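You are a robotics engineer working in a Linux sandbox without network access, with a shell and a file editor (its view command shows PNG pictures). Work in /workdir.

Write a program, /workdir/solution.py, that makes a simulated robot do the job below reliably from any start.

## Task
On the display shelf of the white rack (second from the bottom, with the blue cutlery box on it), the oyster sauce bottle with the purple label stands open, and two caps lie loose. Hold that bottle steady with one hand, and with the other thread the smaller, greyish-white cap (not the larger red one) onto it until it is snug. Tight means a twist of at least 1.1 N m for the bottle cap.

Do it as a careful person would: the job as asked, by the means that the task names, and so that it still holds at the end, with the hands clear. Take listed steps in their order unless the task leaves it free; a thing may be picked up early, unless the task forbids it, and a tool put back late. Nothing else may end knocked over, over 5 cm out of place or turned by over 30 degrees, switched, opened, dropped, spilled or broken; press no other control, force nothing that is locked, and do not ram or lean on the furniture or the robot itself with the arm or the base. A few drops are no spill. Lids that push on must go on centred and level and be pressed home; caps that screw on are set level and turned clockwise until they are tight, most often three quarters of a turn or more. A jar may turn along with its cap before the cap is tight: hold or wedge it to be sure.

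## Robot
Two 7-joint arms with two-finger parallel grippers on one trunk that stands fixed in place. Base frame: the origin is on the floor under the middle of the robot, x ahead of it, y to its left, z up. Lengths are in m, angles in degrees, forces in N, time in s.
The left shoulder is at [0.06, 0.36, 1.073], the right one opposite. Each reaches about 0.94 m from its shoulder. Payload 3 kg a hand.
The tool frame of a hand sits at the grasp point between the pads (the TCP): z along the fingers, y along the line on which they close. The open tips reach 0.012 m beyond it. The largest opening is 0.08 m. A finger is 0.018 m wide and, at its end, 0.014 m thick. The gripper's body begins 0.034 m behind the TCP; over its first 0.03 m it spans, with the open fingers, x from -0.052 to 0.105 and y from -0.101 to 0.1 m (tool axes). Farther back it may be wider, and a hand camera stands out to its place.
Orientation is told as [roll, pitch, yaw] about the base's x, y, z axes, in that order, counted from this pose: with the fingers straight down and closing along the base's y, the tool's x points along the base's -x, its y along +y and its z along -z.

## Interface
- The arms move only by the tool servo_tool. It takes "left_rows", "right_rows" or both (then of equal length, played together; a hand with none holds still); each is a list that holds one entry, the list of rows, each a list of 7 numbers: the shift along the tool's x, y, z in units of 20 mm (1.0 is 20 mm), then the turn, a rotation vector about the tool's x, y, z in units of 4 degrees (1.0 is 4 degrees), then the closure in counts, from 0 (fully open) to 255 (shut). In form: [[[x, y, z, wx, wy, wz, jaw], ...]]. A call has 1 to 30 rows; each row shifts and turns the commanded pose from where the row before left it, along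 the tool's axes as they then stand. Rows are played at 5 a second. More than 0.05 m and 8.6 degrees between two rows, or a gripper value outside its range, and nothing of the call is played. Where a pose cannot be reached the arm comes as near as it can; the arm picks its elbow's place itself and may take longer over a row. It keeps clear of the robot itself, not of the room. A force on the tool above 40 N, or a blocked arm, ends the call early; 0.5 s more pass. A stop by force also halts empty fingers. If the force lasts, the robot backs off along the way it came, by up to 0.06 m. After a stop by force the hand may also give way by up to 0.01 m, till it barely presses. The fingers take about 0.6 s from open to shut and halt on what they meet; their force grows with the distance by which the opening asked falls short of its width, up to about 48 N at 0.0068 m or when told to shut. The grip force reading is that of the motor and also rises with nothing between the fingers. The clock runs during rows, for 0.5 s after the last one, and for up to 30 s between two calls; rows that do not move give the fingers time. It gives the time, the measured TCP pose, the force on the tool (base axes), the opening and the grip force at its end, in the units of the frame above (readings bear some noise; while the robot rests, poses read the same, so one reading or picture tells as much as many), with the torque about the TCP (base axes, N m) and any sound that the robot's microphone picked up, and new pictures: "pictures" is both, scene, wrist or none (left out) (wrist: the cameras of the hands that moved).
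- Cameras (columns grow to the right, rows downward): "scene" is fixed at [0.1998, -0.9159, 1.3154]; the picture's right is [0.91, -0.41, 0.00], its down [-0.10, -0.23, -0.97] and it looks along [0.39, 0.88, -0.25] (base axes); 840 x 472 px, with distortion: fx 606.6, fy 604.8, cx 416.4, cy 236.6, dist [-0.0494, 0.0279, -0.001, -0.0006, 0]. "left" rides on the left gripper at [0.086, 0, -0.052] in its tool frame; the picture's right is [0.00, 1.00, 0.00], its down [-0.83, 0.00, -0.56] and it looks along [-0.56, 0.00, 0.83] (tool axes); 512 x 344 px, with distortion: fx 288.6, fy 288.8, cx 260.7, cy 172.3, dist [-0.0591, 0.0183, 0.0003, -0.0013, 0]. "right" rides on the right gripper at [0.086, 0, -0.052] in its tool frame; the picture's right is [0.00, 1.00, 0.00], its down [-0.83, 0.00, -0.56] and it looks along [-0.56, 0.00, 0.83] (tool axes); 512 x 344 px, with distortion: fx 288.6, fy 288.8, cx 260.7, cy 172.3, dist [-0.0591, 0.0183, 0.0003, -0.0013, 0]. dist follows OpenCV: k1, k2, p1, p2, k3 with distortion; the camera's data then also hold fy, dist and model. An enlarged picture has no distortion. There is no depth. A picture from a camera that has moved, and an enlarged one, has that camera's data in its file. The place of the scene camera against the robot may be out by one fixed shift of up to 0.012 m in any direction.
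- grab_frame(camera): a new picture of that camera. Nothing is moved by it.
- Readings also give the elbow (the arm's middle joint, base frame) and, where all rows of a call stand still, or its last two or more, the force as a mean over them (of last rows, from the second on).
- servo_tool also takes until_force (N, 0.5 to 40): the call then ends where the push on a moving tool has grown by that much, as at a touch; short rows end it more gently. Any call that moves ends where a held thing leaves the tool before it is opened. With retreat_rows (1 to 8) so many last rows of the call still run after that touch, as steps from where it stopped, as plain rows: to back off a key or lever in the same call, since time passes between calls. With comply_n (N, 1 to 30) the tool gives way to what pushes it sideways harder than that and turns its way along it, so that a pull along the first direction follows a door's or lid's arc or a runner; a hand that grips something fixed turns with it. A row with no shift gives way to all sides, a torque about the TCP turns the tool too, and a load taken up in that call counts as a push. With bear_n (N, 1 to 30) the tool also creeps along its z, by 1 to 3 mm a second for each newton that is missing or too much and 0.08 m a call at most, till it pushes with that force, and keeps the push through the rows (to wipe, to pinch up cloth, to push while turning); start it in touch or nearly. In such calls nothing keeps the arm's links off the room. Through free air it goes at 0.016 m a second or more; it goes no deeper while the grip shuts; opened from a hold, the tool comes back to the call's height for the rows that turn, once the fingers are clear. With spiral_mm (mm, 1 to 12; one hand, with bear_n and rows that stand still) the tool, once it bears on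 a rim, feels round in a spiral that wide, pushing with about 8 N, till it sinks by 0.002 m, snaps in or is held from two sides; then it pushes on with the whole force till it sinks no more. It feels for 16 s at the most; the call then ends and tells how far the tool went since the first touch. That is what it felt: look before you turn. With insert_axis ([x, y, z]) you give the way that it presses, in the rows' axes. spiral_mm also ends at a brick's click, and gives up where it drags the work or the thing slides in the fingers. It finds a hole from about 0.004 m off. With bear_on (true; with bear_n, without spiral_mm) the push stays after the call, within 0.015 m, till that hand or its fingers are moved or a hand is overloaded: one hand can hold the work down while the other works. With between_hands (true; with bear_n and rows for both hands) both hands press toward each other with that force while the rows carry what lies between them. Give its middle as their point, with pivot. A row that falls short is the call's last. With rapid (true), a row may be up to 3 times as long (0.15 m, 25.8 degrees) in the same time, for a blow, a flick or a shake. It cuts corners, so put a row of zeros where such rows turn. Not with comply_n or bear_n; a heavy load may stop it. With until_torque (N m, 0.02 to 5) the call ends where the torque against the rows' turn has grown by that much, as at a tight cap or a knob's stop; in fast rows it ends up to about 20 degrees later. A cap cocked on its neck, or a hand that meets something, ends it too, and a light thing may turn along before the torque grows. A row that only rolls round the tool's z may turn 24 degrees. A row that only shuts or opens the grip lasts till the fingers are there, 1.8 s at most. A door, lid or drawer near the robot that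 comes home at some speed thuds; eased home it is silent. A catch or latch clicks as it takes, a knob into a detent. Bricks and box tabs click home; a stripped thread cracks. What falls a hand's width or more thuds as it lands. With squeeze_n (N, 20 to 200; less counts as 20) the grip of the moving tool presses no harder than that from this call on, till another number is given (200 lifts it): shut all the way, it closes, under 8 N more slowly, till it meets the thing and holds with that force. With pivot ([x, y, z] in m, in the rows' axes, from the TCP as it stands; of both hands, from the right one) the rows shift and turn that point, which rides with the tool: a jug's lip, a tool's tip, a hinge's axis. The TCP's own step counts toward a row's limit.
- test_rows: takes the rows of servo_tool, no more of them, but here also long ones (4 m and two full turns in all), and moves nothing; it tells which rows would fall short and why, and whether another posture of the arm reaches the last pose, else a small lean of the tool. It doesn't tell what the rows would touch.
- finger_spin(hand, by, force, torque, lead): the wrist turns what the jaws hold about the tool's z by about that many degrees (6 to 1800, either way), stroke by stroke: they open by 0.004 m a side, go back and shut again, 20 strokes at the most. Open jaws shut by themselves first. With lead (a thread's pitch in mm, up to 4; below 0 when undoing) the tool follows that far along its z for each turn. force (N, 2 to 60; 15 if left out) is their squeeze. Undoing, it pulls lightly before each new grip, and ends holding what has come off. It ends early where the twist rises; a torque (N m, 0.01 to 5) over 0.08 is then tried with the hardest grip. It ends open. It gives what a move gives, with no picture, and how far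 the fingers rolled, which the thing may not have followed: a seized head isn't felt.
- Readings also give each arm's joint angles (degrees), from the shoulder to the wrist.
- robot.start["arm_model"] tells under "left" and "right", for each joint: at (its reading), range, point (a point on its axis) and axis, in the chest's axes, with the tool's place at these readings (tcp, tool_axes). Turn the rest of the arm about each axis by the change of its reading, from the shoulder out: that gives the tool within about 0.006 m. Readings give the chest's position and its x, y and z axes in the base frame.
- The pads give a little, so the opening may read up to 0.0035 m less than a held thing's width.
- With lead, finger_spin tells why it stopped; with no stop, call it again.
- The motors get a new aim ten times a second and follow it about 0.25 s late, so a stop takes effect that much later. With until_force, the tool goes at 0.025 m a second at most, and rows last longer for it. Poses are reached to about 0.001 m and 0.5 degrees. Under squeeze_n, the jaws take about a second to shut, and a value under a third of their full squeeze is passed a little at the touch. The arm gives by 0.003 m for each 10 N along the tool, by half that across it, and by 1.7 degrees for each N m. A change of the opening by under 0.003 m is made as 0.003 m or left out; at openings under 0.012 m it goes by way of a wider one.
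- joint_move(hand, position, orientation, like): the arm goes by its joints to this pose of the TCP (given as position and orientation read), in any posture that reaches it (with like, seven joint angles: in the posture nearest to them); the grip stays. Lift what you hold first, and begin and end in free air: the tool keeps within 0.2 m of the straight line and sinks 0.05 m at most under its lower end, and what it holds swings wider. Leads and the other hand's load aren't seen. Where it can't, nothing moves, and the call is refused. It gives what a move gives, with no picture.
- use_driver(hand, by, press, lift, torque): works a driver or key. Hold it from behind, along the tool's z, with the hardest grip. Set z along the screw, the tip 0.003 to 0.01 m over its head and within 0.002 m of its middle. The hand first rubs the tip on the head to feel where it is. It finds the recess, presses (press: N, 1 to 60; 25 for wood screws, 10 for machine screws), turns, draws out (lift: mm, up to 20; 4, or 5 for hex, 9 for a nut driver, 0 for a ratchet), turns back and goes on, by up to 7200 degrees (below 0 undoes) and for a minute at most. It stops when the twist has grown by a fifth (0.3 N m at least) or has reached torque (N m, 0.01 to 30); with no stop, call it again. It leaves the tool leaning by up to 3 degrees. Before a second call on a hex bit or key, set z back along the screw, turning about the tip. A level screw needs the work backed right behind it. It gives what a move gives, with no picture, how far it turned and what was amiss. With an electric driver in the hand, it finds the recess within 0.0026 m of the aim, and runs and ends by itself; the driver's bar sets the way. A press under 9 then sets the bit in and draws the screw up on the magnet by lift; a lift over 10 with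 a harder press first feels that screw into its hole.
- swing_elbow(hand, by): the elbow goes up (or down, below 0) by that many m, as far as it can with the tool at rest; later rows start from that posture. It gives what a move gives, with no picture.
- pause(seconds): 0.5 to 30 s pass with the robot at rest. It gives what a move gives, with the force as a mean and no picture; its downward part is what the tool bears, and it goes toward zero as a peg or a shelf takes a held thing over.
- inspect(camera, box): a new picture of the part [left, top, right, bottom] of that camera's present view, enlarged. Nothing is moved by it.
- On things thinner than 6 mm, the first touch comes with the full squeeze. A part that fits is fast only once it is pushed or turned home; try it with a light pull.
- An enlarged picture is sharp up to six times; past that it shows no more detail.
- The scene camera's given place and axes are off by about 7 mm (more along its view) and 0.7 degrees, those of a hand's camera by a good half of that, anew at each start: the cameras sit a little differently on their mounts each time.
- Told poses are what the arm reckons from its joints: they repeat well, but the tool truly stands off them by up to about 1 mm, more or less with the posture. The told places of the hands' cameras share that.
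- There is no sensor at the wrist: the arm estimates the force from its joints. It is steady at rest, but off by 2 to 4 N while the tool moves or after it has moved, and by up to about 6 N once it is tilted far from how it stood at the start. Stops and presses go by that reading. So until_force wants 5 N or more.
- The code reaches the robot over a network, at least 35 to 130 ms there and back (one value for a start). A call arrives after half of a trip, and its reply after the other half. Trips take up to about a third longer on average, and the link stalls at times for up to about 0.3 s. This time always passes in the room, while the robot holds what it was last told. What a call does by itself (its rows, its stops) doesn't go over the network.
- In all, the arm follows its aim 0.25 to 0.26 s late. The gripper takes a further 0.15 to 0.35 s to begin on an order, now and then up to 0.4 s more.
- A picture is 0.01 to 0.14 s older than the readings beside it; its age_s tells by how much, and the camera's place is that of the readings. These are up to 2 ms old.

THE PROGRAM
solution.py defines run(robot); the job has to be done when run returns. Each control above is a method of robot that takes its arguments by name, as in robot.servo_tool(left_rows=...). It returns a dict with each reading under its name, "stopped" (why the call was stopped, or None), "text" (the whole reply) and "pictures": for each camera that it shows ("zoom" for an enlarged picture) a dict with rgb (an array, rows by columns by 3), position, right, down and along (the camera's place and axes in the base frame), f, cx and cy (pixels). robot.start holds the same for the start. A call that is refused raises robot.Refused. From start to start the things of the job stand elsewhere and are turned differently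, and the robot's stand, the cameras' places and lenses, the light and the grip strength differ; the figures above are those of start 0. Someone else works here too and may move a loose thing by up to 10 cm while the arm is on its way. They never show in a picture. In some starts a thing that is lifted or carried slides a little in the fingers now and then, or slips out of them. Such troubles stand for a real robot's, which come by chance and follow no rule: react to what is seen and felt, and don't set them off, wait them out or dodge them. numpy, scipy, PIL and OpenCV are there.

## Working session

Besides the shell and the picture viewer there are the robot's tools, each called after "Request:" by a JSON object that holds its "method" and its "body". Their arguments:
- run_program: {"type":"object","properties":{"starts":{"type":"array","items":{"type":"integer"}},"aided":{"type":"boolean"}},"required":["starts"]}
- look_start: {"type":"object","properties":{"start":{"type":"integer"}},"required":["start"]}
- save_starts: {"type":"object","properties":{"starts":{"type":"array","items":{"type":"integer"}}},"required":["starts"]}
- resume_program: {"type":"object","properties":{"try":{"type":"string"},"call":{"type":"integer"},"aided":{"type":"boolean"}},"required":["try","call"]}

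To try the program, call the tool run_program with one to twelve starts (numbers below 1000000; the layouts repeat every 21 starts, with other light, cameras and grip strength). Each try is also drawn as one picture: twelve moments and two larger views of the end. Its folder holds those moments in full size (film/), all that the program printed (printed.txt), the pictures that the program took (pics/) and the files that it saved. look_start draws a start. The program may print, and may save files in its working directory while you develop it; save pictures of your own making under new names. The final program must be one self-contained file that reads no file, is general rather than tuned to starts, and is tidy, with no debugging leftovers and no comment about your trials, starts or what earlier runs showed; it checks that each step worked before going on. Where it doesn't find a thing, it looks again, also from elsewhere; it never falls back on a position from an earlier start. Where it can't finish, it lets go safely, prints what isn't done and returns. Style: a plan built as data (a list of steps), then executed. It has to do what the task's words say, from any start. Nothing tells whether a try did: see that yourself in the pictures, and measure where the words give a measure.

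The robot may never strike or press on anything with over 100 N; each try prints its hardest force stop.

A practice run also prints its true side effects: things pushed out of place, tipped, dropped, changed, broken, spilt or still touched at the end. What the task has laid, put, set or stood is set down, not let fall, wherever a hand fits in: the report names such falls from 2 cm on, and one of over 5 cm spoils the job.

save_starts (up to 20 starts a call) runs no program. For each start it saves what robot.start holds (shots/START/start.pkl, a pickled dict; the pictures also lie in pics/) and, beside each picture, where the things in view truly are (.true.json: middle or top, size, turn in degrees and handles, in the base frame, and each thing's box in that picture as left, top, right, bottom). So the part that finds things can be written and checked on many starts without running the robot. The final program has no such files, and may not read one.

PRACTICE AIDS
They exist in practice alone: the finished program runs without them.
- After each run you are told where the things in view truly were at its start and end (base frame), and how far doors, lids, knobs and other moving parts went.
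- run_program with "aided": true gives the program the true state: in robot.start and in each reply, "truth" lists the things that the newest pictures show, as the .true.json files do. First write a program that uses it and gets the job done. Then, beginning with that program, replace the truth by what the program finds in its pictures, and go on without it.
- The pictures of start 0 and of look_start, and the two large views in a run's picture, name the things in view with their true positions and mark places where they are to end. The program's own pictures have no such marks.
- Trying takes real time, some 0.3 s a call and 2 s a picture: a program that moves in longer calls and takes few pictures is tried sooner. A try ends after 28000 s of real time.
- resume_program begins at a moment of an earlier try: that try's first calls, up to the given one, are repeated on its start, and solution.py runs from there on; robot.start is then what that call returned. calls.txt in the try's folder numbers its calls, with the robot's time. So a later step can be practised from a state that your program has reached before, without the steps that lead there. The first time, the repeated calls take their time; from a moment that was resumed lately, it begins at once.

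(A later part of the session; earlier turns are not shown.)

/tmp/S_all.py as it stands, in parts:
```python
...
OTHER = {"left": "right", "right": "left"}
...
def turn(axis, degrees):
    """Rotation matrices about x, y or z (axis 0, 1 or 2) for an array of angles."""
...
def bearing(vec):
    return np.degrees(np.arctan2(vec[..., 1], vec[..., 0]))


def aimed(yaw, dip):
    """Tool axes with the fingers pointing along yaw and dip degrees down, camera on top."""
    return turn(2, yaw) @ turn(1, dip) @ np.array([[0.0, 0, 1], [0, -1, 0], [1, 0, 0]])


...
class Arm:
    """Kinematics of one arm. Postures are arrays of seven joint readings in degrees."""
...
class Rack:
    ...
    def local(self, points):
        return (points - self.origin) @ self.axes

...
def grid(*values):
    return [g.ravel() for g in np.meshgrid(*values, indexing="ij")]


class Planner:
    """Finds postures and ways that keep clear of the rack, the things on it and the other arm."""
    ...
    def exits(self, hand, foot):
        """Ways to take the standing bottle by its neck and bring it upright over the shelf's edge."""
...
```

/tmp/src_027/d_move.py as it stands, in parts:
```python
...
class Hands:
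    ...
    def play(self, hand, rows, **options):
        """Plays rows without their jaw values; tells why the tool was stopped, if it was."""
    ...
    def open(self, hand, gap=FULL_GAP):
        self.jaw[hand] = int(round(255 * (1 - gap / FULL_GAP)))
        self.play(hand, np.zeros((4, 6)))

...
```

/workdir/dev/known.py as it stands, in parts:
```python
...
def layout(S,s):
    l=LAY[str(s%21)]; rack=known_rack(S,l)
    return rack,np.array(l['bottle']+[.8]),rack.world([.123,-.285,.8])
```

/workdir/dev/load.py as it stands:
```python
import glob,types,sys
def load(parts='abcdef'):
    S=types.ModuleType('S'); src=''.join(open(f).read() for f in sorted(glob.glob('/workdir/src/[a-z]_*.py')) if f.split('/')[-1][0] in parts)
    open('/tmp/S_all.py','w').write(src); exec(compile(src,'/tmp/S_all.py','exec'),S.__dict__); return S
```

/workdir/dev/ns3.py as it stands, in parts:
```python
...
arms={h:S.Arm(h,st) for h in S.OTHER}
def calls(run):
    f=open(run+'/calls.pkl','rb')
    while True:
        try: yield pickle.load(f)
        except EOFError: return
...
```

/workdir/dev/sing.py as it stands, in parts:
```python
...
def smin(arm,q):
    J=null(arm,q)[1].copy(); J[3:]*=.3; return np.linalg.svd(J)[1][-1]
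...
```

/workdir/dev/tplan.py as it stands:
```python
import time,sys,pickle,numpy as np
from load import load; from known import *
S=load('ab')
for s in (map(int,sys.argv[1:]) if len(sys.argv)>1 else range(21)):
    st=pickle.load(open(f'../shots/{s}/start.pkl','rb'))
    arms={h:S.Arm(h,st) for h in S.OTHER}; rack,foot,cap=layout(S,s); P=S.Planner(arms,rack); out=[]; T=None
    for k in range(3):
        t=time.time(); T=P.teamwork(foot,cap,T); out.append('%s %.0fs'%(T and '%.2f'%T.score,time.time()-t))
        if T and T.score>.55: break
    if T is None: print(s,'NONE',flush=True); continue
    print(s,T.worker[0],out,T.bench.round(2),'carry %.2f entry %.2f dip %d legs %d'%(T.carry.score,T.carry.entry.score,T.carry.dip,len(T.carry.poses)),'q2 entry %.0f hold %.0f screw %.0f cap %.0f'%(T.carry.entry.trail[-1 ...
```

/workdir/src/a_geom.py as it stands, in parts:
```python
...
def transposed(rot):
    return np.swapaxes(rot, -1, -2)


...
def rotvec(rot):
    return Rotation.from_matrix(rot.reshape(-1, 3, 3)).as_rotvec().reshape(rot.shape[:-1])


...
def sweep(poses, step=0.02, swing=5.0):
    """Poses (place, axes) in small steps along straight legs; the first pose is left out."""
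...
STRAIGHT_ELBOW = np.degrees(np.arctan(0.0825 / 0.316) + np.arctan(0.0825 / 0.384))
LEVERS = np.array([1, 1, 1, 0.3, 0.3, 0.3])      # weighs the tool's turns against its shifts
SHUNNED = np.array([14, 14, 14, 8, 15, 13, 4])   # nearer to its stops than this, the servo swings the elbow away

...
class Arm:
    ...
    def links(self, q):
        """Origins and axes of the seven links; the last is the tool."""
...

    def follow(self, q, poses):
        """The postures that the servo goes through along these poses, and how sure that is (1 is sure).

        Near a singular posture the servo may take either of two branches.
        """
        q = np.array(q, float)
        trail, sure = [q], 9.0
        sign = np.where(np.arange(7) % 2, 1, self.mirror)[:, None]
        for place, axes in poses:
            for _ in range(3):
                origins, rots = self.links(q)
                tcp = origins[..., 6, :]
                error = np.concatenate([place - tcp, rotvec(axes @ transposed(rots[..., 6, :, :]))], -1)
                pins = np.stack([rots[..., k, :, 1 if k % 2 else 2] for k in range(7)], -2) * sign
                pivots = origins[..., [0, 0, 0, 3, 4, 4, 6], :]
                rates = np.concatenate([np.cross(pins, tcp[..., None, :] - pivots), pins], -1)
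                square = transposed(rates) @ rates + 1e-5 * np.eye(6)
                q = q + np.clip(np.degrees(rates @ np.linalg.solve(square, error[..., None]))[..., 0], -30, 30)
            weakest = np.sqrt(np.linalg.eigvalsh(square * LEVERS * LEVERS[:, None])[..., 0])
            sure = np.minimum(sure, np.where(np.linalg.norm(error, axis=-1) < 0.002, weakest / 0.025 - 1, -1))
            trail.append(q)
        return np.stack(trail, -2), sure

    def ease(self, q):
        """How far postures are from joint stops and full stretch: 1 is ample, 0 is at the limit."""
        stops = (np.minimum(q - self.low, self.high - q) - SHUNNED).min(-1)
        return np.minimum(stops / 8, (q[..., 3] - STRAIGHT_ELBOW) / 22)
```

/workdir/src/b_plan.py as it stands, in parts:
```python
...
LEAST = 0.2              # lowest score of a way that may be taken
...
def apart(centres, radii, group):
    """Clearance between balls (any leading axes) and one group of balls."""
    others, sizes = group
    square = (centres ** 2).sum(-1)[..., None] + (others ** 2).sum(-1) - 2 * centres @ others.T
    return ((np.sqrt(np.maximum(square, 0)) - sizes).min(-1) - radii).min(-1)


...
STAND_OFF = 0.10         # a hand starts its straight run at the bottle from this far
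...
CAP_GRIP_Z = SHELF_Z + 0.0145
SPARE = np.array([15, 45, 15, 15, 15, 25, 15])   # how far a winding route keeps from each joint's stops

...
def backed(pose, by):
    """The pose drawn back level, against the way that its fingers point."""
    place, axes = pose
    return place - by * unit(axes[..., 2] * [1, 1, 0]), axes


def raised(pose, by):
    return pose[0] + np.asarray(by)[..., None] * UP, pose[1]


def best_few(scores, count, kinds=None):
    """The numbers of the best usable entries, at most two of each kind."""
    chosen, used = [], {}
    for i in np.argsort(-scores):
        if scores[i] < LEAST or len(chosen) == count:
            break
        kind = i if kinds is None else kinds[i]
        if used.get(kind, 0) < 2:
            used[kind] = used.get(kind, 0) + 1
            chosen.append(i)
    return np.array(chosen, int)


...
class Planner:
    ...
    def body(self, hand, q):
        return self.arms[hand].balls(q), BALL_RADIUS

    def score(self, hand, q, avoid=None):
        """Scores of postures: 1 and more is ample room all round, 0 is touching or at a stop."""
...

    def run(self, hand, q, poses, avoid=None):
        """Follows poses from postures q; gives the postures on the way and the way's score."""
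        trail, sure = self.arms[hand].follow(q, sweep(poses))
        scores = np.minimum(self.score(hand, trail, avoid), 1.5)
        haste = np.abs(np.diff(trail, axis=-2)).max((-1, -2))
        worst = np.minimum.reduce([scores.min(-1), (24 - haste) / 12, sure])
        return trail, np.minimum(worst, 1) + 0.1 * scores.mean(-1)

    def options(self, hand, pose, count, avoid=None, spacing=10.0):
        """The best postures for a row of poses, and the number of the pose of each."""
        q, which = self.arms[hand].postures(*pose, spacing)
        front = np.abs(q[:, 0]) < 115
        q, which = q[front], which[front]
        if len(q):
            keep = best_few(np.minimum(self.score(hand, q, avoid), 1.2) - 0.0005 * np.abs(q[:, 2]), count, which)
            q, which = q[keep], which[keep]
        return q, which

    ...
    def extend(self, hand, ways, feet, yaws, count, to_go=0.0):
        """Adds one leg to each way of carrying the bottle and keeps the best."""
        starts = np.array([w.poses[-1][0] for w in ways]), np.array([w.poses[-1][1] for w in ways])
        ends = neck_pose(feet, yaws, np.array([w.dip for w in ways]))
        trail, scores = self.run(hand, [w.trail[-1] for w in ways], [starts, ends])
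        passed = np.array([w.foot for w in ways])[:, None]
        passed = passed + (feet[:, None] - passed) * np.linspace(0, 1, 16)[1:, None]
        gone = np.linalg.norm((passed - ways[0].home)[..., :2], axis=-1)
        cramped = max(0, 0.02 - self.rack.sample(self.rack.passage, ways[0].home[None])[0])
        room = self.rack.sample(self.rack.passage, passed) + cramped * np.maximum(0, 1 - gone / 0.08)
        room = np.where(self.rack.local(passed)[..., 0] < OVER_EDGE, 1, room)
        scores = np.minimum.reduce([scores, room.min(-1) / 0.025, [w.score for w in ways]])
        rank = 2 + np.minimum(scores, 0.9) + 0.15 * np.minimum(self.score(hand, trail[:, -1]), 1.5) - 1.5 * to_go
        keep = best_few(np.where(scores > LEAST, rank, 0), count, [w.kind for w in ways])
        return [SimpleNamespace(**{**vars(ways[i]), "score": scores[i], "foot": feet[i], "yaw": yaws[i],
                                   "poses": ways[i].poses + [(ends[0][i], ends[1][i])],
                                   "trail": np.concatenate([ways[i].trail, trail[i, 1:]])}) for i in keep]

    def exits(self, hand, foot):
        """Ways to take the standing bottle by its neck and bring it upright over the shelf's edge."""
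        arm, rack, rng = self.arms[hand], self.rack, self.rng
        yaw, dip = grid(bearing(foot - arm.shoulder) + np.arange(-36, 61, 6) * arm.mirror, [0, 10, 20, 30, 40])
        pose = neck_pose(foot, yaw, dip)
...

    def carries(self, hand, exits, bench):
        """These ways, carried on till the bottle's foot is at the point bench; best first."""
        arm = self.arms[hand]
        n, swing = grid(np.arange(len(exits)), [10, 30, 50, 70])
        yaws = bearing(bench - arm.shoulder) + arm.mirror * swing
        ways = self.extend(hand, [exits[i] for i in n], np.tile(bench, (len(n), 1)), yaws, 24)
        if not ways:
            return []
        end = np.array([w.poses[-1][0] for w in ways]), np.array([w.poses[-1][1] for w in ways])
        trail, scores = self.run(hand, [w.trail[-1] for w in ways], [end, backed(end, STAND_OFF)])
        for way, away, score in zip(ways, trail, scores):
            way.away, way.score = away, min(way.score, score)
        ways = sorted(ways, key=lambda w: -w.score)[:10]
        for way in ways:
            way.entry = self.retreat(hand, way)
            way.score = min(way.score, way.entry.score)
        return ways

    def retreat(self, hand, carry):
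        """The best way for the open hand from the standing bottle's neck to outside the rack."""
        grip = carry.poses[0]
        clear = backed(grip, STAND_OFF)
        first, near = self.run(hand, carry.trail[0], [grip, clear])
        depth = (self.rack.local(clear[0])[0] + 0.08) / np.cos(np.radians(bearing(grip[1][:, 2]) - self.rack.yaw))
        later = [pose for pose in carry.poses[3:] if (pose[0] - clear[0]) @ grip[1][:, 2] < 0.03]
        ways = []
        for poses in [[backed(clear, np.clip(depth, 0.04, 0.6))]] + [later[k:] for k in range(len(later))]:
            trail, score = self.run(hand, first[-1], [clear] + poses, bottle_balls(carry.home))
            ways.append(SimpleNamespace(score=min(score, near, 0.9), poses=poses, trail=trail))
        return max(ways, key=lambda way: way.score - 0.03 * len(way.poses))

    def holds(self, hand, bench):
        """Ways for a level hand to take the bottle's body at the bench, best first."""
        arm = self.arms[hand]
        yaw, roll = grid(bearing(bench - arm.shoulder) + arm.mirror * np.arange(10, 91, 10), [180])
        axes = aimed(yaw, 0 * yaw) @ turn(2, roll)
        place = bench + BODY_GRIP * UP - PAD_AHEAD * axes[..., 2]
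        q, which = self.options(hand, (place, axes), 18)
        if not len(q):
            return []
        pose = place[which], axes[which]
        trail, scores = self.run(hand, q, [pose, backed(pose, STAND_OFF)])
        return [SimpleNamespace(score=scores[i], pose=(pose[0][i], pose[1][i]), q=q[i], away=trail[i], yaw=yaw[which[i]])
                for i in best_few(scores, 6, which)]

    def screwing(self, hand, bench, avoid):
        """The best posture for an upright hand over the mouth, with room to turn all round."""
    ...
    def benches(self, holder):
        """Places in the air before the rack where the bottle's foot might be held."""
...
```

```bash
cd /workdir && python3 - <<'E'
p='src/a_geom.py'; s=open(p).read()
i=s.index("    def follow(self, q, poses):")
s=s[:i]+'''    def follow(self, q, poses):
        """The postures that the servo goes through along these poses, and how sure that is (1 is sure).

        The servo moves the joints as little as it can, but swings the elbow to keep them off their stops.
        Near a singular posture it may take either of two branches.
        """
        q = np.array(q, float)
        trail, sure = [q], 9.0
        sign = np.where(np.arange(7) % 2, 1, self.mirror)[:, None]
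        for place, axes in poses:
            for shun in (1, 0, 0):
                q = q - shun * (q - np.clip(q, self.low + SHUNNED, self.high - SHUNNED))
                origins, rots = self.links(q)
                tcp = origins[..., 6, :]
                error = np.concatenate([place - tcp, rotvec(axes @ transposed(rots[..., 6, :, :]))], -1)
                pins = np.stack([rots[..., k, :, 1 if k % 2 else 2] for k in range(7)], -2) * sign
                pivots = origins[..., [0, 0, 0, 3, 4, 4, 6], :]
                rates = np.concatenate([np.cross(pins, tcp[..., None, :] - pivots), pins], -1)
                square = transposed(rates) @ rates + 1e-5 * np.eye(6)
                q = q + np.clip(np.degrees(rates @ np.linalg.solve(square, error[..., None]))[..., 0], -30, 30)
            weakest = np.sqrt(np.linalg.eigvalsh(square * LEVERS * LEVERS[:, None])[..., 0])
            sure = np.minimum(sure, np.where(np.linalg.norm(error, axis=-1) < 0.002, weakest / 0.02 - 1, -1))
            trail.append(q)
        return np.stack(trail, -2), sure

    def ease(self, q):
        """How far postures are from joint stops and full stretch: 1 is ample, 0 is at the limit."""
        stops = np.minimum(q - self.low, self.high - q).min(-1)
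        return np.minimum((stops - 3) / 12, (q[..., 3] - STRAIGHT_ELBOW) / 22)
'''
s=s.replace("SHUNNED = np.array([14, 14, 14, 8, 15, 13, 4])   # nearer to its stops than this, the servo swings the elbow away","SHUNNED = np.array([17.2] * 6 + [0])             # how far the servo tries to keep each joint from its stops")
open(p,'w').write(s)
p='src/b_plan.py'; s=open(p).read()
s=s.replace("scores = np.minimum(self.score(hand, trail, avoid), 1.5)\n        haste","scores = np.minimum(self.score(hand, trail[..., 1:, :], avoid), 1.5)\n        haste")
s=s.replace('''    def holds(self, hand, bench):''','''    def rehearse(self, hand, carry, avoid):
        """The score of fetching the bottle and of bringing it back, from postures that are a little off."""
        clear, end = backed(carry.poses[0], STAND_OFF), backed(carry.poses[-1], STAND_OFF)
        poses = carry.entry.poses[::-1] + [clear] + carry.poses + [end]
        off = np.concatenate([2.5 * np.eye(7), -2.5 * np.eye(7)])[[2, 4, 9, 11]] * 2
        return min(self.run(hand, carry.entry.trail[-1] + off, poses, avoid)[1].min(),
                   self.run(hand, carry.away[-1] + off, poses[::-1], avoid)[1].min())

    def holds(self, hand, bench):''')
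open(p,'w').write(s)
s=open('dev/tplan.py').read()
s=s.replace("T.bench.round(2),","T.bench.round(2),'REH %.2f'%P.rehearse(T.worker,T.carry,None),")
open('dev/tplan.py','w').write(s)
E
cd dev && cat > pp.sh <<'E'
#!/bin/bash
# usage: pp.sh script "args A" "args B"
cd /workdir/dev; OMP_NUM_THREADS=1 python3 $1 $2 > /tmp/p1.txt 2>&1 & OMP_NUM_THREADS=1 python3 $1 $3 > /tmp/p2.txt 2>&1; wait; cat /tmp/p1.txt /tmp/p2.txt
E
chmod +x pp.sh; ./pp.sh tplan.py "9 18 14 15 2 8" "10 19 6 12 13 0"
```

```text
9 r ['0.27 9s', '0.30 9s', '0.31 9s'] [0.5  0.   0.84] REH 0.16 carry 0.31 entry 0.36 dip 20 legs 8 q2 entry 64 hold 21 screw 6 cap 10 hold 1.15 screw 0.87 cap 0.78 quarter 90
18 r ['0.26 12s', '0.57 4s'] [0.3  0.2  0.84] REH 0.10 carry 0.57 entry 0.90 dip 30 legs 10 q2 entry 39 hold 27 screw 10 cap 10 hold 0.72 screw 0.96 cap 0.78 quarter 90
14 r ['0.34 8s', '0.44 4s', '0.44 3s'] [0.3  0.2  0.84] REH 0.35 carry 0.45 entry 0.45 dip 30 legs 10 q2 entry 41 hold 28 screw 10 cap 1 hold 0.44 screw 0.96 cap 0.78 quarter 90
15 l ['0.42 13s', '0.54 11s', '0.62 11s'] [ 0.3  -0.3   0.92] REH 0.59 carry 0.62 entry 0.75 dip 30 legs 9 q2 entry 20 hold -33 screw 31 cap 5 hold 1.13 screw 0.80 cap 0.78 quarter -90
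2 r ['0.57 2s'] [0.55 0.   0.84] REH 0.63 carry 0.62 entry 0.66 dip 40 legs 5 q2 entry -38 hold 21 screw 10 cap -25 hold 1.15 screw 0.97 cap 0.57 quarter 90
8 l ['0.61 21s'] [ 0.45 -0.1   0.92] REH -5.14 carry 0.61 entry 0.69 dip 30 legs 8 q2 entry 47 hold 10 screw 10 cap 3 hold 1.15 screw 0.76 cap 0.78 quarter -90
10 r ['0.61 4s'] [0.35 0.1  0.84] REH -1.75 carry 0.61 entry 0.61 dip 30 legs 7 q2 entry 75 hold 49 screw -4 cap -19 hold 0.85 screw 0.85 cap 0.78 quarter 90
19 r ['0.46 15s', '0.46 14s', '0.46 1s'] [0.4  0.   0.84] REH 0.52 carry 0.46 entry 0.74 dip 0 legs 9 q2 entry 78 hold 40 screw -14 cap -12 hold 1.13 screw 0.67 cap 0.78 quarter 90
6 r ['0.68 7s'] [0.3  0.3  0.84] REH -4.64 carry 0.68 entry 0.90 dip 30 legs 5 q2 entry 29 hold -35 screw 29 cap 1 hold 1.01 screw 0.96 cap 0.78 quarter 90
12 r ['0.69 7s'] [0.35 0.1  0.84] REH -0.43 carry 0.69 entry 0.81 dip 0 legs 8 q2 entry 83 hold 50 screw -4 cap -12 hold 0.85 screw 0.85 cap 0.78 quarter 90
13 r ['0.69 2s'] [ 0.6  -0.1   0.84] REH 0.74 carry 0.74 entry 0.90 dip 30 legs 5 q2 entry -50 hold 33 screw 8 cap 37 hold 1.15 screw 0.98 cap 0.69 quarter -90
0 l ['0.90 1s'] [ 0.55 -0.1   0.84] REH 1.15 carry 0.90 entry 0.90 dip 20 legs 5 q2 entry 41 hold 21 screw 22 cap 17 hold 1.15 screw 0.98 cap 1.03 quarter 0
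```

```bash
cd /workdir && python3 - <<'E'
p='src/b_plan.py'; s=open(p).read()
i=s.index("    def run(self, hand, q, poses, avoid=None):"); j=s.index("    def options(self")
s=s[:i]+'''    def play(self, hand, q, rows, avoid=None):
        """Follows small steps from postures q; gives the postures on the way and the way's score."""
        trail, sure = self.arms[hand].follow(q, rows)
        scores = np.minimum(self.score(hand, trail[..., 1:, :], avoid), 1.5)
        haste = np.abs(np.diff(trail, axis=-2)).max((-1, -2))
        worst = np.minimum.reduce([scores.min(-1), (24 - haste) / 12, sure])
        return trail, np.minimum(worst, 1) + 0.1 * scores.mean(-1)

    def run(self, hand, q, poses, avoid=None):
        return self.play(hand, q, sweep(poses), avoid)

    def rehearse(self, hand, postures, ways):
        """The scores of ways with any numbers of poses, each begun a little off its posture to either side."""
        rows = [sweep(poses) for poses in ways]
        rows = zip(*[steps + steps[-1:] * (max(map(len, rows)) - len(steps)) for steps in rows])
        rows = [[np.array(part) for part in zip(*row)] for row in rows]
        postures = np.array(postures)
        slip = POSTURE_DOUBT * self.arms[hand].self_motion(postures)
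        return self.play(hand, np.array([postures - slip, postures + slip]), rows)[1].min(0)

'''+s[j:]
i=s.index("    def rehearse(self, hand, carry, avoid):"); j=s.index("    def holds(self")
s=s[:i]+s[j:]
s=s.replace('''        keep = best_few(np.where(scores > LEAST, rank, 0), count, [w.kind for w in ways])
        return [SimpleNamespace(**{**vars(ways[i]), "score": scores[i], "foot": feet[i], "yaw": yaws[i],
                                   "poses": ways[i].poses + [(ends[0][i], ends[1][i])],
                                   "trail": np.concatenate([ways[i].trail, trail[i, 1:]])}) for i in keep]
''','''        keep = best_few(np.where(scores > LEAST, rank, 0), count, [w.kind for w in ways])
        ways = [SimpleNamespace(**{**vars(ways[i]), "score": scores[i], "foot": feet[i], "yaw": yaws[i],
                                   "poses": ways[i].poses + [(ends[0][i], ends[1][i])],
                                   "trail": np.concatenate([ways[i].trail, trail[i, 1:]])}) for i in keep]
        if ways:
            for way, score in zip(ways, self.rehearse(hand, [w.trail[-1] for w in ways], [w.poses[::-1] for w in ways])):
                way.score = min(way.score, score)
        return [way for way in ways if way.score > LEAST]
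''')
s=s.replace('''            way.score = min(way.score, way.entry.score)
        return ways
''','''        trips = [w.entry.poses[::-1] + [backed(w.poses[0], STAND_OFF)] + w.poses + [backed(w.poses[-1], STAND_OFF)]
                 for w in ways]
        scores = self.rehearse(hand, [w.entry.trail[-1] for w in ways] + [w.away[-1] for w in ways],
                               trips + [trip[::-1] for trip in trips])
        for way, score in zip(ways, scores.reshape(2, -1).min(0)):
            way.score = min(way.score, way.entry.score, score)
        return ways
''')
s=s.replace("SPARE = np.array","POSTURE_DOUBT = 5.0       # degrees by which the arm's own choice of posture may differ from the plan\nSPARE = np.array")
open(p,'w').write(s)
p='src/a_geom.py'; s=open(p).read()
s=s.replace('''    def follow(self, q, poses):''','''    def rates(self, q):
        """The tool's pose, and how it shifts and turns with each joint."""
        origins, rots = self.links(q)
        tcp = origins[..., 6, :]
        pins = np.stack([rots[..., k, :, 1] if k % 2 else self.mirror * rots[..., k, :, 2] for k in range(7)], -2)
        levers = tcp[..., None, :] - origins[..., [0, 0, 0, 3, 4, 4, 6], :]
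        return tcp, rots[..., 6, :, :], np.concatenate([np.cross(pins, levers), pins], -1)

    def self_motion(self, q):
        """The change of the joints, of length one, that leaves the tool at rest."""
        return np.linalg.svd(self.rates(q)[2])[0][..., -1]

    def follow(self, q, poses):''')
i=s.index("        sign = np.where(np.arange(7) % 2"); j=s.index("                square = ")
s=s[:i]+'''        for place, axes in poses:
            q = np.clip(q, self.low + SHUNNED, self.high - SHUNNED)
            for _ in range(3):
                tcp, now, rates = self.rates(q)
                error = np.concatenate([place - tcp, rotvec(axes @ transposed(now))], -1)
'''+s[j:]
open(p,'w').write(s)
s=open('dev/tplan.py').read()
s=s.replace("'REH %.2f'%P.rehearse(T.worker,T.carry,None),","")
open('dev/tplan.py','w').write(s)
E
dev/pp.sh tplan.py "9 18 14 15 2 8" "10 19 6 12 13 0"
```

```text
9 NONE
18 r ['None 4s', '0.27 12s', '0.54 8s'] [0.3  0.2  0.84] carry 0.54 entry 0.85 dip 30 legs 10 q2 entry 36 hold 27 screw 10 cap 10 hold 0.72 screw 0.96 cap 0.78 quarter 90
14 r ['0.34 12s', '0.34 5s', '0.34 11s'] [0.3  0.3  0.92] carry 0.47 entry 0.55 dip 30 legs 9 q2 entry 19 hold -7 screw 65 cap 1 hold 0.64 screw 0.24 cap 0.78 quarter 90
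15 l ['0.56 7s'] [ 0.3  -0.2   0.84] carry 0.56 entry 0.60 dip 30 legs 10 q2 entry 37 hold -36 screw 10 cap 5 hold 1.12 screw 0.96 cap 0.78 quarter -90
2 r ['0.52 2s', '0.52 1s', '0.52 1s'] [0.55 0.   0.84] carry 0.52 entry 0.69 dip 40 legs 5 q2 entry -39 hold 21 screw 10 cap -25 hold 1.15 screw 0.97 cap 0.57 quarter 90
8 l ['0.65 4s'] [ 0.45 -0.1   0.84] carry 0.65 entry 0.67 dip 30 legs 8 q2 entry 38 hold 24 screw 11 cap 3 hold 1.15 screw 0.93 cap 0.78 quarter -90
10 r ['0.47 6s', '0.55 5s'] [0.35 0.1  0.84] carry 0.55 entry 0.59 dip 20 legs 7 q2 entry 74 hold 49 screw -4 cap -19 hold 0.85 screw 0.85 cap 0.78 quarter 90
19 r ['0.35 20s', '0.52 7s', '0.52 3s'] [0.4  0.   0.84] carry 0.52 entry 0.74 dip 0 legs 9 q2 entry 79 hold 40 screw -14 cap -12 hold 1.13 screw 0.67 cap 0.78 quarter 90
6 r ['0.43 11s', '0.44 11s', '0.53 12s'] [0.3  0.3  0.84] carry 0.53 entry 0.90 dip 30 legs 5 q2 entry 29 hold -35 screw 29 cap 1 hold 1.01 screw 0.96 cap 0.78 quarter 90
12 r ['0.53 29s', '0.53 8s', '0.56 22s'] [0.35 0.1  0.84] carry 0.56 entry 0.73 dip 0 legs 7 q2 entry 82 hold 50 screw -4 cap -12 hold 0.85 screw 0.85 cap 0.78 quarter 90
13 r ['0.64 3s'] [ 0.6  -0.1   0.84] carry 0.64 entry 0.90 dip 20 legs 6 q2 entry 68 hold 33 screw 8 cap 37 hold 1.15 screw 0.98 cap 0.69 quarter -90
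0 l ['0.90 2s'] [ 0.55 -0.1   0.84] carry 0.90 entry 0.90 dip 30 legs 5 q2 entry 52 hold 21 screw 22 cap 17 hold 1.15 screw 0.98 cap 1.03 quarter 0
```

```bash
cd /workdir/dev && cat > t12.py <<'E'
import time,sys,pickle,numpy as np
from load import load; from known import *
np.set_printoptions(suppress=True,linewidth=200,precision=2)
S=load('ab')
st=pickle.load(open('../shots/0/start.pkl','rb')); arms={h:S.Arm(h,st) for h in S.OTHER}
if len(sys.argv)==1:
  for s in range(21):
    rack,foot,cap=layout(S,s); print(s,'yaw',rack.yaw,'front %.2f'%(rack.origin@rack.axes[:,0]),'foot',foot[:2],'uv',rack.local(foot)[:2],'reach',[round(float(np.linalg.norm((foot-a.shoulder)[:2])),2) for a in arms.values()],'sh uv',[rack.local(a.shoulder)[:2] for a in arms.values()])
for s in map(int,sys.argv[1:]):
    rack,foot,cap=layout(S,s); P=S.Planner(arms,rack)
    for h,arm in arms.items():
      for roll in (0,180):
        yaw,dip=S.grid(S.bearing(foot-arm.shoulder)+np.arange(-60,91,4)*arm.mirror,[-10,0,10,20,30,40,50])
        axes=S.aimed(yaw,dip)@S.turn(2,roll); place=foot+S.NECK_GRIP*S.UP-.003*axes[...,2]
        q,w=arm.postures(place,axes,3.)
        if not len(q): print(s,h,roll,'none'); continue
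        sc=P.score(h,q); m=np.minimum(q-arm.low,arm.high-q)[:,:6].min(-1)
        for name,k in (('any',m>0),('m>15',m>15)):
            if k.any():
                i=np.where(k,sc,-9).argmax(); print(s,h,roll,name,'best %.2f'%sc[i],'n>.4',(sc[k]>.4).sum(),'yaw %.0f dip %d'%(yaw[w[i]]-S.bearing(foot-arm.shoulder),dip[w[i]]),q[i].round())
E
python3 t12.py; python3 t12.py 9
```

```text
0 yaw 0.0 front 0.75 foot [0.8  0.06] uv [ 0.05 -0.26] reach [0.8, 0.85] sh uv [array([-0.69,  0.04]), array([-0.69, -0.68])]
1 yaw 0.0 front 0.55 foot [0.8  0.04] uv [ 0.25 -0.28] reach [0.81, 0.84] sh uv [array([-0.49,  0.04]), array([-0.49, -0.68])]
2 yaw -45 front 0.65 foot [ 0.46 -0.51] uv [ 0.04 -0.4 ] reach [0.96, 0.42] sh uv [array([-0.86, -0.07]), array([-0.35, -0.58])]
3 yaw 0.0 front 0.70 foot [ 0.9  -0.04] uv [ 0.2 -0.2] reach [0.92, 0.9] sh uv [array([-0.64,  0.19]), array([-0.64, -0.53])]
4 yaw 0.0 front 0.60 foot [ 0.7  -0.16] uv [ 0.1  -0.48] reach [0.82, 0.67] sh uv [array([-0.54,  0.04]), array([-0.54, -0.68])]
5 yaw 0.0 front 0.65 foot [ 0.86 -0.06] uv [ 0.21 -0.27] reach [0.9, 0.85] sh uv [array([-0.59,  0.14]), array([-0.59, -0.58])]
6 yaw 0.0 front 0.45 foot [0.52 0.  ] uv [ 0.07 -0.41] reach [0.58, 0.58] sh uv [array([-0.39, -0.06]), array([-0.39, -0.78])]
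7 yaw 0.0 front 0.70 foot [ 0.78 -0.05] uv [ 0.09 -0.21] reach [0.83, 0.79] sh uv [array([-0.64,  0.19]), array([-0.64, -0.53])]
8 yaw 0.0 front 0.60 foot [0.95 0.14] uv [ 0.36 -0.23] reach [0.92, 1.02] sh uv [array([-0.54, -0.01]), array([-0.54, -0.73])]
9 yaw -45 front 0.65 foot [ 0.87 -0.53] uv [ 0.34 -0.28] reach [1.2, 0.83] sh uv [array([-0.86, -0.22]), array([-0.35, -0.73])]
10 yaw 0 front 0.50 foot [0.82 0.04] uv [ 0.32 -0.28] reach [0.83, 0.86] sh uv [array([-0.44,  0.04]), array([-0.44, -0.68])]
11 yaw 0.0 front 0.70 foot [0.86 0.09] uv [ 0.16 -0.18] reach [0.84, 0.91] sh uv [array([-0.64,  0.09]), array([-0.64, -0.63])]
12 yaw 0.0 front 0.50 foot [0.78 0.1 ] uv [ 0.28 -0.17] reach [0.77, 0.85] sh uv [array([-0.44,  0.09]), array([-0.44, -0.63])]
13 yaw -45 front 0.70 foot [ 0.63 -0.47] uv [ 0.08 -0.2 ] reach [1.01, 0.58] sh uv [array([-0.91, -0.02]), array([-0.4 , -0.53])]
14 yaw 0 front 0.45 foot [ 0.82 -0.14] uv [ 0.37 -0.55] reach [0.91, 0.79] sh uv [array([-0.39, -0.06]), array([-0.39, -0.78])]
15 yaw 0.0 front 0.45 foot [ 0.79 -0.07] uv [ 0.35 -0.28] reach [0.85, 0.79] sh uv [array([-0.39,  0.14]), array([-0.39, -0.58])]
16 yaw 0.0 front 0.55 foot [ 0.8  -0.01] uv [ 0.25 -0.22] reach [0.83, 0.82] sh uv [array([-0.49,  0.14]), array([-0.49, -0.58])]
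17 yaw 0.0 front 0.55 foot [ 0.57 -0.09] uv [ 0.02 -0.4 ] reach [0.68, 0.58] sh uv [array([-0.49,  0.04]), array([-0.49, -0.68])]
18 yaw 0.0 front 0.50 foot [ 0.87 -0.08] uv [ 0.37 -0.55] reach [0.92, 0.86] sh uv [array([-0.44, -0.11]), array([-0.44, -0.83])]
19 yaw 0.0 front 0.55 foot [ 0.93 -0.13] uv [ 0.39 -0.35] reach [1.0, 0.9] sh uv [array([-0.49,  0.14]), array([-0.49, -0.58])]
20 yaw 0.0 front 0.70 foot [ 0.74 -0.03] uv [ 0.04 -0.29] reach [0.78, 0.75] sh uv [array([-0.64,  0.09]), array([-0.64, -0.63])]
9 left 0 none
9 left 180 none
9 right 0 any best 1.80 n>.4 1722 yaw -28 dip 20 [  36.   74.  -63.   89.   32.   -8. -142.]
9 right 0 m>15 best 1.80 n>.4 913 yaw -28 dip 20 [  36.   74.  -63.   89.   32.   -8. -142.]
9 right 180 any best 1.68 n>.4 1595 yaw -32 dip 20 [ 38.  76. -68.  90.  15.  -3.  59.]
9 right 180 m>15 best 1.68 n>.4 822 yaw -32 dip 20 [ 38.  76. -68.  90.  15.  -3.  59.]
```

```bash
cd /workdir/dev && cat > t13.py <<'E'
import time,sys,pickle,numpy as np
from load import load; from known import *
np.set_printoptions(suppress=True,linewidth=200,precision=2)
S=load('ab')
st=pickle.load(open('../shots/0/start.pkl','rb')); arms={h:S.Arm(h,st) for h in S.OTHER}
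s=int(sys.argv[1]); h=sys.argv[2]; rack,foot,cap=layout(S,s); P=S.Planner(arms,rack); arm=arms[h]
ext=P.extend
def e(hand,ways,feet,yaws,count,to_go=0.):
    r=ext(hand,ways,feet,yaws,count,to_go)
    if r:
        print(len(ways),'->',len(r),'kinds',len({w.kind for w in r}),'best %.2f'%max(w.score for w in r))
        for w in sorted(r,key=lambda w:-w.score+2*rack.local(w.foot)[0])[:3]: print('   %.2f'%w.score,rack.local(w.foot)[:2],'yaw %.0f->%.0f dip %d'%(S.bearing(w.poses[0][1][:,2])-rack.yaw,w.yaw-rack.yaw,w.dip),w.trail[0].round(),w.trail[-1].round())
    else: print(len(ways),'-> 0')
    return r
P.extend=e
X=P.exits(h,foot); print(len(X))
E
python3 t13.py 9 right | sed 's/\. */ /g; s/  */ /g'
```

```text
70 -> 42 kinds 42 best 1 15
 1 15 [ 0 34 -0 28] yaw 3->3 dip 20 [ 37 76 -66 90 26 -5 -133 ] [ 38 74 -66 90 25 -5 -134 ]
 1 15 [ 0 34 -0 28] yaw 3->3 dip 20 [ 38 77 -66 89 33 -5 -139 ] [ 38 75 -66 89 32 -4 -140 ]
 1 14 [ 0 34 -0 28] yaw -3->-3 dip 20 [ 39 76 -70 90 5 2 -109 ] [ 39 74 -70 90 4 3 -110 ]
42 -> 30 kinds 30 best 1 15
 1 15 [ 0 3 -0 28] yaw 3->3 dip 20 [ 37 76 -66 90 26 -5 -133 ] [ 46 72 -67 101 27 -7 -134 ]
 1 15 [ 0 3 -0 28] yaw 3->3 dip 20 [ 38 77 -66 89 33 -5 -139 ] [ 46 72 -66 100 34 -7 -140 ]
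 1 14 [ 0 3 -0 28] yaw -3->-3 dip 20 [ 39 76 -70 90 5 2 -109 ] [ 47 73 -72 99 5 1 -109 ]
600 -> 58 kinds 30 best 1 15
 1 15 [ 0 17 -0 19] yaw 3->11 dip 20 [ 38 77 -66 89 33 -5 -139 ] [ 64 72 -69 109 36 -7 -140 ]
 1 12 [ 0 16 -0 21] yaw -3->3 dip 0 [ 39 80 -76 83 -71 14 -31 ] [ 70 74 -79 107 -73 17 -29 ]
 1 15 [ 0 18 -0 21] yaw 3->8 dip 20 [ 38 77 -66 89 33 -5 -139 ] [ 64 74 -70 110 37 -5 -138 ]
580 -> 57 kinds 29 best 1 15
 1 15 [ 0 02 -0 19] yaw 3->16 dip 20 [ 38 77 -66 89 33 -5 -139 ] [ 89 71 -72 127 40 -7 -138 ]
 1 14 [ 0 02 -0 19] yaw 3->20 dip 20 [ 38 77 -66 89 33 -5 -139 ] [ 86 65 -69 129 38 -15 -142 ]
 1 14 [ 0 03 -0 17] yaw -3->13 dip 20 [ 39 76 -70 90 5 2 -109 ] [ 86 72 -77 124 7 -1 -107 ]
570 -> 55 kinds 28 best 1 15
 1 12 [-0 02 -0 14] yaw -3->28 dip 20 [ 39 76 -70 90 5 2 -109 ] [ 89 67 -76 129 4 -17 -111 ]
 1 15 [ 0 01 -0 15] yaw 3->21 dip 20 [ 37 76 -66 90 26 -5 -133 ] [ 87 70 -72 124 31 -9 -132 ]
 1 15 [ 0 06 -0 23] yaw 3->12 dip 20 [ 37 76 -66 90 26 -5 -133 ] [ 85 70 -73 130 32 -9 -131 ]
578 -> 40 kinds 21 best 1 12
 1 12 [-0 07 0 ] yaw -3->23 dip 20 [ 39 76 -70 90 5 2 -109 ] [ 84 76 -75 98 7 12 -105 ]
 1 08 [-0 08 -0 08] yaw -3->37 dip 20 [ 39 76 -70 90 5 2 -109 ] [ 89 67 -73 122 2 -18 -112 ]
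 1 12 [-0 05 -0 06] yaw 3->27 dip 20 [ 37 76 -66 90 26 -5 -133 ] [ 88 74 -73 113 30 -3 -130 ]
600 -> 24 kinds 12 best 1 02
 0 94 [-0 12 0 03] yaw 3->23 dip 10 [ 39 84 -84 85 -54 -6 -43 ] [ 82 66 -66 90 -49 26 -60 ]
 1 02 [-0 05 -0 06] yaw -3->10 dip 10 [ 40 80 -78 87 -39 3 -61 ] [ 86 69 -73 103 -37 25 -65 ]
 0 94 [-0 08 0 02] yaw 3->35 dip 10 [ 39 84 -84 85 -54 -6 -43 ] [ 82 77 -81 94 -61 -1 -41 ]
600 -> 4 kinds 2 best 0 88
 0 88 [-0 1 0 05] yaw -3->13 dip 10 [ 40 80 -78 87 -39 3 -61 ] [ 76 72 -65 76 -31 40 -73 ]
 0 88 [-0 08 -0 01] yaw -3->10 dip 10 [ 40 80 -78 87 -39 3 -61 ] [ 82 70 -69 91 -33 35 -69 ]
 0 49 [-0 06 -0 07] yaw 15->32 dip 20 [ 26 64 -50 92 16 -21 -145 ] [ 87 68 -68 116 33 -11 -139 ]
600 -> 2 kinds 1 best 0 49
 0 49 [-0 1 0 02] yaw 15->38 dip 20 [ 26 64 -50 92 16 -21 -145 ] [ 83 74 -68 100 32 -5 -137 ]
 0 49 [-0 08 0 03] yaw 15->39 dip 20 [ 26 64 -50 92 16 -21 -145 ] [ 79 74 -67 95 31 -5 -138 ]
71
```

```bash
cd /workdir && python3 - <<'E'
p='src/b_plan.py'; s=open(p).read()
s=s.replace("grid(np.arange(len(exits)), [10, 30, 50, 70])","grid(np.arange(len(exits)), np.arange(-50, 71, 20))")
open(p,'w').write(s)
E
cd dev; cat > t14.py <<'E'
import time,sys,pickle,numpy as np
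from load import load; from known import *
np.set_printoptions(suppress=True,linewidth=200,precision=2)
S=load('ab')
st=pickle.load(open('../shots/0/start.pkl','rb')); arms={h:S.Arm(h,st) for h in S.OTHER}
s=int(sys.argv[1]); h=sys.argv[2]; rack,foot,cap=layout(S,s); P=S.Planner(arms,rack); arm=arms[h]; o=S.OTHER[h]
X=P.exits(h,foot); print(len(X),'%.2f'%X[0].score)
for b in P.benches(o)[:int(sys.argv[3])]:
    H=P.holds(o,b); C=P.carries(h,X,b); best=(-9,)
    for hold in H:
        for c in C:
            r1=S.apart(*P.body(h,np.concatenate([c.trail,c.entry.trail])),P.body(o,hold.away[-1])).min()/.04; r2=S.apart(*P.body(h,c.away),P.body(o,hold.q)).min()/.04
            best=max(best,(min(r1,r2,c.score,hold.score),r1,r2,c.score,hold.score,c.yaw,hold.yaw))
    sc=H and P.screwing(h,b,P.body(o,H[0].q))
    print(b,'u %.2f'%rack.local(b)[0],'holds',len(H),'carries',len(C),np.array(best),'screw',sc and round(sc.score,2),flush=True)
E
python3 t14.py 9 right 24
```

```text
71 1.08
[0.55 0.   0.84] u -0.26 holds 6 carries 1 [ -1.67   1.47   1.36  -1.67   1.15   6.31 -86.3 ] screw 0.97
[0.5  0.   0.84] u -0.29 holds 6 carries 0 [-9] screw 0.87
[0.55 0.   0.92] u -0.26 holds 6 carries 10 [ -0.98   2.91   1.63  -0.98   1.15  26.31 -96.3 ] screw 0.96
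[0.5  0.   0.92] u -0.29 holds 6 carries 6 [ -1.45   2.96   1.7   -1.45   1.15  29.3  -99.28] screw 0.81
[0.6  0.   0.84] u -0.22 holds 6 carries 8 [  -2.02    2.36    1.69   -2.02    1.15    3.7  -123.68] screw 0.98
[ 0.55 -0.1   0.84] u -0.19 holds 6 carries 1 [  -1.42    0.55    1.73   -1.42    1.15   -2.04 -133.19] screw 0.83
[0.6  0.   0.92] u -0.22 holds 6 carries 10 [   0.58    3.35    1.93    0.58    1.15   23.7  -123.68] screw 0.97
[ 0.5  -0.1   0.84] u -0.22 holds 6 carries 0 [-9] screw 0.92
[ 0.55 -0.1   0.92] u -0.19 holds 6 carries 3 [ -1.22   1.51   1.42  -1.22   1.15  17.96 -83.19] screw 0.85
[0.55 0.1  0.84] u -0.33 holds 6 carries 0 [-9] screw 0.98
[ 0.6  -0.1   0.84] u -0.15 holds 6 carries 10 [  -1.46    0.71    1.38   -1.46    1.15   -4.28 -100.42] screw 0.98
[0.45 0.   0.84] u -0.33 holds 6 carries 0 [-9] screw 0.92
[ 0.5  -0.1   0.92] u -0.22 holds 6 carries 0 [-9] screw 0.93
[0.55 0.1  0.92] u -0.33 holds 6 carries 10 [  0.64   3.07   1.73   0.64   1.15  33.2  -97.94] screw 0.98
[ 0.6  -0.1   0.92] u -0.15 holds 6 carries 10 [ -0.91  -0.02   1.46  -0.91   1.15  15.72 -90.42] screw 0.94
[0.5  0.1  0.84] u -0.36 holds 6 carries 0 [-9] screw 0.99
[0.45 0.   0.92] u -0.33 holds 6 carries 0 [-9] screw 0.82
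[ 0.45 -0.1   0.84] u -0.26 holds 6 carries 0 [-9] screw 0.98
[0.6  0.1  0.84] u -0.29 holds 6 carries 10 [  -0.25    3.43    1.92   -0.25    1.15   30.43 -115.7 ] screw 0.97
[0.5  0.1  0.92] u -0.36 holds 6 carries 10 [ -0.97   2.97   1.57  -0.97   1.15  36.28 -80.57] screw 0.98
[ 0.45 -0.1   0.92] u -0.26 holds 6 carries 0 [-9] screw 0.98
[0.6  0.1  0.92] u -0.29 holds 6 carries 10 [   0.66    2.91    1.92    0.66    1.15   30.43 -115.7 ] screw 0.96
[0.45 0.1  0.84] u -0.40 holds 6 carries 0 [-9] screw 0.93
[ 0.4  -0.1   0.84] u -0.29 holds 6 carries 0 [-9] screw 0.98
```

```bash
cd /workdir/dev; cat > t15.py <<'E'
import time,sys,pickle,numpy as np
from load import load; from known import *
from sing import smin
np.set_printoptions(suppress=True,linewidth=200,precision=2)
S=load('ab')
st=pickle.load(open('../shots/0/start.pkl','rb')); arms={h:S.Arm(h,st) for h in S.OTHER}
s=9; h='right'; rack,foot,cap=layout(S,s); P=S.Planner(arms,rack); arm=arms[h]; o=S.OTHER[h]
X=P.exits(h,foot)
for b in ([.6,0,.84],[.55,0,.92]):
    C=P.carries(h,X,np.array(b))
    for w in C[:4]:
        trip=w.entry.poses[::-1]+[S.backed(w.poses[0],.1)]+w.poses+[S.backed(w.poses[-1],.1)]
        print('%.2f entry %.2f n %d'%(w.score,w.entry.score,len(w.entry.poses)),P.rehearse(h,[w.entry.trail[-1],w.away[-1]],[trip,trip[::-1]]),P.rehearse(h,[w.trail[-1]],[w.poses[::-1]]),'away',P.run(h,w.trail[-1],[w.poses[-1],trip[-1]])[1].round(2),w.trail[-1].round(),w.away[-1].round(),'%.3f'%smin(arm,w.away[-1]))
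E
python3 t15.py
```

```text
-2.02 entry -0.17 n 3 [-1.85 -1.36] [0.52] away -2.02 [ 101.   43.  -58.  123.   68.  -15. -192.] [ 125.   45.  -69.  136.   82.  -13. -194.] 0.015
-2.10 entry 0.52 n 4 [-1.93 -1.45] [0.56] away -2.1 [ 102.   43.  -59.  124.   65.  -15. -188.] [ 126.   46.  -70.  137.   77.  -13. -189.] 0.023
-2.17 entry 0.43 n 3 [-1.99 -1.55] [0.32] away -2.17 [ 103.   43.  -60.  126.   59.  -14. -182.] [ 127.   46.  -71.  139.   70.  -12. -182.] 0.035
-2.26 entry 0.30 n 1 [-2.08 -1.63] [0.44] away -2.26 [ 105.   44.  -63.  128.   47.  -14. -170.] [ 128.   47.  -74.  142.   56.  -12. -169.] 0.059
-0.98 entry 0.62 n 2 [-0.92 -0.92] [0.6] away -0.98 [ 121.   17.  -86.  143.   -2.  -23. -159.] [ 168.   22. -127.  160.    4.  -24. -162.] 0.054
-0.98 entry 0.72 n 2 [-0.9 -0.9] [0.68] away -0.98 [ 121.   16.  -85.  143.   -1.  -23. -161.] [ 169.   22. -127.  160.    6.  -24. -164.] 0.054
-1.04 entry -0.94 n 3 [-0.94 -0.94] [0.42] away -1.04 [  83.    5.  -37.  139.   38.  -26. -202.] [  66.   -9.  -11.  154.   52.  -34. -213.] 0.048
-1.15 entry -0.17 n 3 [-0.92 -0.92] [0.48] away -1.15 [ 101.    7.  -57.  140.   32.  -25. -195.] [  68.   -9.  -13.  154.   52.  -34. -213.] 0.048
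```

```bash
cd /workdir && python3 - <<'E'
p='src/b_plan.py'; s=open(p).read()
s=s.replace('''def best_few(scores''','''def lifted_off(pose):
    """Where the open hand goes from the neck of the bottle in the other hand."""
    return raised(backed(pose, 0.04), 0.07)


def best_few(scores''')
i=s.index("    def carries(self"); j=s.index("    def retreat(self")
s=s[:i]+'''    def carries(self, hand, exits, bench):
        """These ways, carried on till the bottle's foot is at the point bench, with the ways to and from them."""
        arm = self.arms[hand]
        n, swing = grid(np.arange(len(exits)), np.arange(-50, 71, 20))
        yaws = bearing(bench - arm.shoulder) + arm.mirror * swing
        ways = self.extend(hand, [exits[i] for i in n], np.tile(bench, (len(n), 1)), yaws, 40)
        if not ways:
            return []
        end = np.array([w.poses[-1][0] for w in ways]), np.array([w.poses[-1][1] for w in ways])
        trail, scores = self.run(hand, [w.trail[-1] for w in ways], [end, lifted_off(end)])
        for way, away, score in zip(ways, trail, scores):
            way.away, way.score = away, min(way.score, score)
        ways = sorted(ways, key=lambda w: -w.score)[:10]
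        for way in ways:
            way.entry = self.retreat(hand, way)
        trips = [w.entry.poses[::-1] + [backed(w.poses[0], STAND_OFF)] + w.poses + [lifted_off(w.poses[-1])] for w in ways]
        scores = self.rehearse(hand, [w.entry.trail[-1] for w in ways] + [w.away[-1] for w in ways],
                               trips + [trip[::-1] for trip in trips])
        for way, score in zip(ways, scores.reshape(2, -1).min(0)):
            way.score = min(way.score, way.entry.score, score)
        return ways

'''+s[j:]
open(p,'w').write(s)
E
cd dev; python3 t14.py 9 right 14
```

```text
71 1.08
[0.55 0.   0.84] u -0.26 holds 6 carries 1 [ -2.87   1.47   1.36  -2.87   1.15   6.31 -86.3 ] screw 0.97
[0.5  0.   0.84] u -0.29 holds 6 carries 0 [-9] screw 0.87
[0.55 0.   0.92] u -0.26 holds 6 carries 10 [ -0.96   2.91   1.63  -0.96   1.15  26.31 -96.3 ] screw 0.96
[0.5  0.   0.92] u -0.29 holds 6 carries 6 [ -1.68   2.96   1.7   -1.68   1.15  29.3  -99.28] screw 0.81
[0.6  0.   0.84] u -0.22 holds 6 carries 8 [  -1.28    2.05    1.33   -1.28    1.15    3.7  -103.68] screw 0.98
[ 0.55 -0.1   0.84] u -0.19 holds 6 carries 1 [  -2.13    0.55    1.73   -2.13    1.15   -2.04 -133.19] screw 0.83
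[0.6  0.   0.92] u -0.22 holds 6 carries 10 [   0.66    3.35    1.93    0.66    1.15   23.7  -123.68] screw 0.97
[ 0.5  -0.1   0.84] u -0.22 holds 6 carries 0 [-9] screw 0.92
[ 0.55 -0.1   0.92] u -0.19 holds 6 carries 3 [ -1.15   1.51   1.42  -1.15   1.15  17.96 -83.19] screw 0.85
[0.55 0.1  0.84] u -0.33 holds 6 carries 0 [-9] screw 0.98
[ 0.6  -0.1   0.84] u -0.15 holds 6 carries 10 [  -1.31    1.31    1.38   -1.31    1.15   -4.28 -100.42] screw 0.98
[0.45 0.   0.84] u -0.33 holds 6 carries 0 [-9] screw 0.92
[ 0.5  -0.1   0.92] u -0.22 holds 6 carries 0 [-9] screw 0.93
[0.55 0.1  0.92] u -0.33 holds 6 carries 10 [   0.66    3.51    1.98    0.66    1.15   33.2  -117.94] screw 0.98
```

```bash
cd /workdir/dev; grep -n "team\|^==\|TROUB" ../runs/027_start56/log.txt | head -20 | cut -c1-150; python3 - <<'E'
import pickle,numpy as np
from ns3 import calls,S,arms
np.set_printoptions(suppress=True,linewidth=220,precision=0)
T=pickle.load(open('../runs/027_start56/team1.pkl','rb'))
print('hold q',T.hold.q,'away',T.hold.away[-1],T.hold.score,'screw',T.screw.q,T.screw.score)
last=None
for n,c,a,b,af,stp in calls('../runs/027_start56'):
    q=af[T.holder][0]
    if n>30 and (last is None or np.abs(q-last).max()>2): print(n,c,q,np.round(a.get('like',[])))
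    last=q
E
```

```text
1:== find the rack
3:== draw the hands back from the rack
6:== find the bottle and the cap
55:== bring the arms into place
78:   team right 0.53 [0.3  0.3  0.92] carry 0.53 dip 30 legs 10 entry 0.74 cap 0.78 q 90
80:== reach for the bottle
113:== bring the bottle out
125:== hold the bottle steady
134:== find the cap
136:== pick up the cap
160:== hold the bottle upright under the cap
161:!! TROUBLE the right arm has no clear way
163:== find the cap
177:== pick up the cap
198:== hold the bottle upright under the cap
199:!! TROUBLE the right arm has no clear way
201:== find the cap
215:== pick up the cap
236:== hold the bottle upright under the cap
237:!! TROUBLE the right arm has no clear way
hold q [  40.  -17.  -76.  165.   48.   91. -155.] away [  59.  -17. -107.  152.   36.   99. -154.] 0.7504596137846216 screw [ 56.  31.  21.  64. -11.  88. -45.] 0.7259964963706219
46 joint_move [   1.  -40.   25.  148. -138.   -7. -184.] [   1.  -40.   25.  148. -139.   -7. -183.]
47 joint_move [  15.  -50.    5.  133. -139.  -10. -176.] [  16.  -50.    5.  133. -142.   -9. -172.]
48 joint_move [  20.  -56.  -17.  123. -139.   -7. -170.] [  20.  -56.  -17.  123. -139.   -6. -169.]
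49 joint_move [  10.  -54.  -30.  123. -132.    1. -172.] [  11.  -54.  -31.  123. -130.    2. -176.]
50 joint_move [ -12.  -37.  -43.  124. -112.    5. -168.] [   3.  -49.  -49.  128. -110.   18. -180.]
51 joint_move [  -7.  -34.  -48.  128.  -86.   21. -166.] [  -5.  -35.  -50.  128.  -87.   23. -167.]
52 joint_move [   0.  -33.  -56.  132.  -61.   40. -167.] [   1.  -33.  -56.  132.  -62.   41. -166.]
53 joint_move [   7.  -31.  -63.  136.  -36.   58. -166.] [   8.  -31.  -63.  136.  -37.   59. -165.]
54 joint_move [  14.  -30.  -70.  139.  -12.   77. -164.] [  14.  -30.  -70.  139.  -11.   77. -165.]
55 joint_move [  21.  -29.  -77.  143.   13.   94. -163.] [  21.  -28.  -77.  143.   14.   95. -164.]
56 joint_move [  40.  -21.  -92.  147.   26.   98. -160.] [  40.  -22.  -92.  147.   25.   97. -159.]
57 joint_move [  62.  -15. -110.  152.   37.  100. -155.] [  59.  -17. -107.  152.   36.   99. -154.]
102 servo_tool [  71.   16. -102.  162.   59.  115. -170.] []
```

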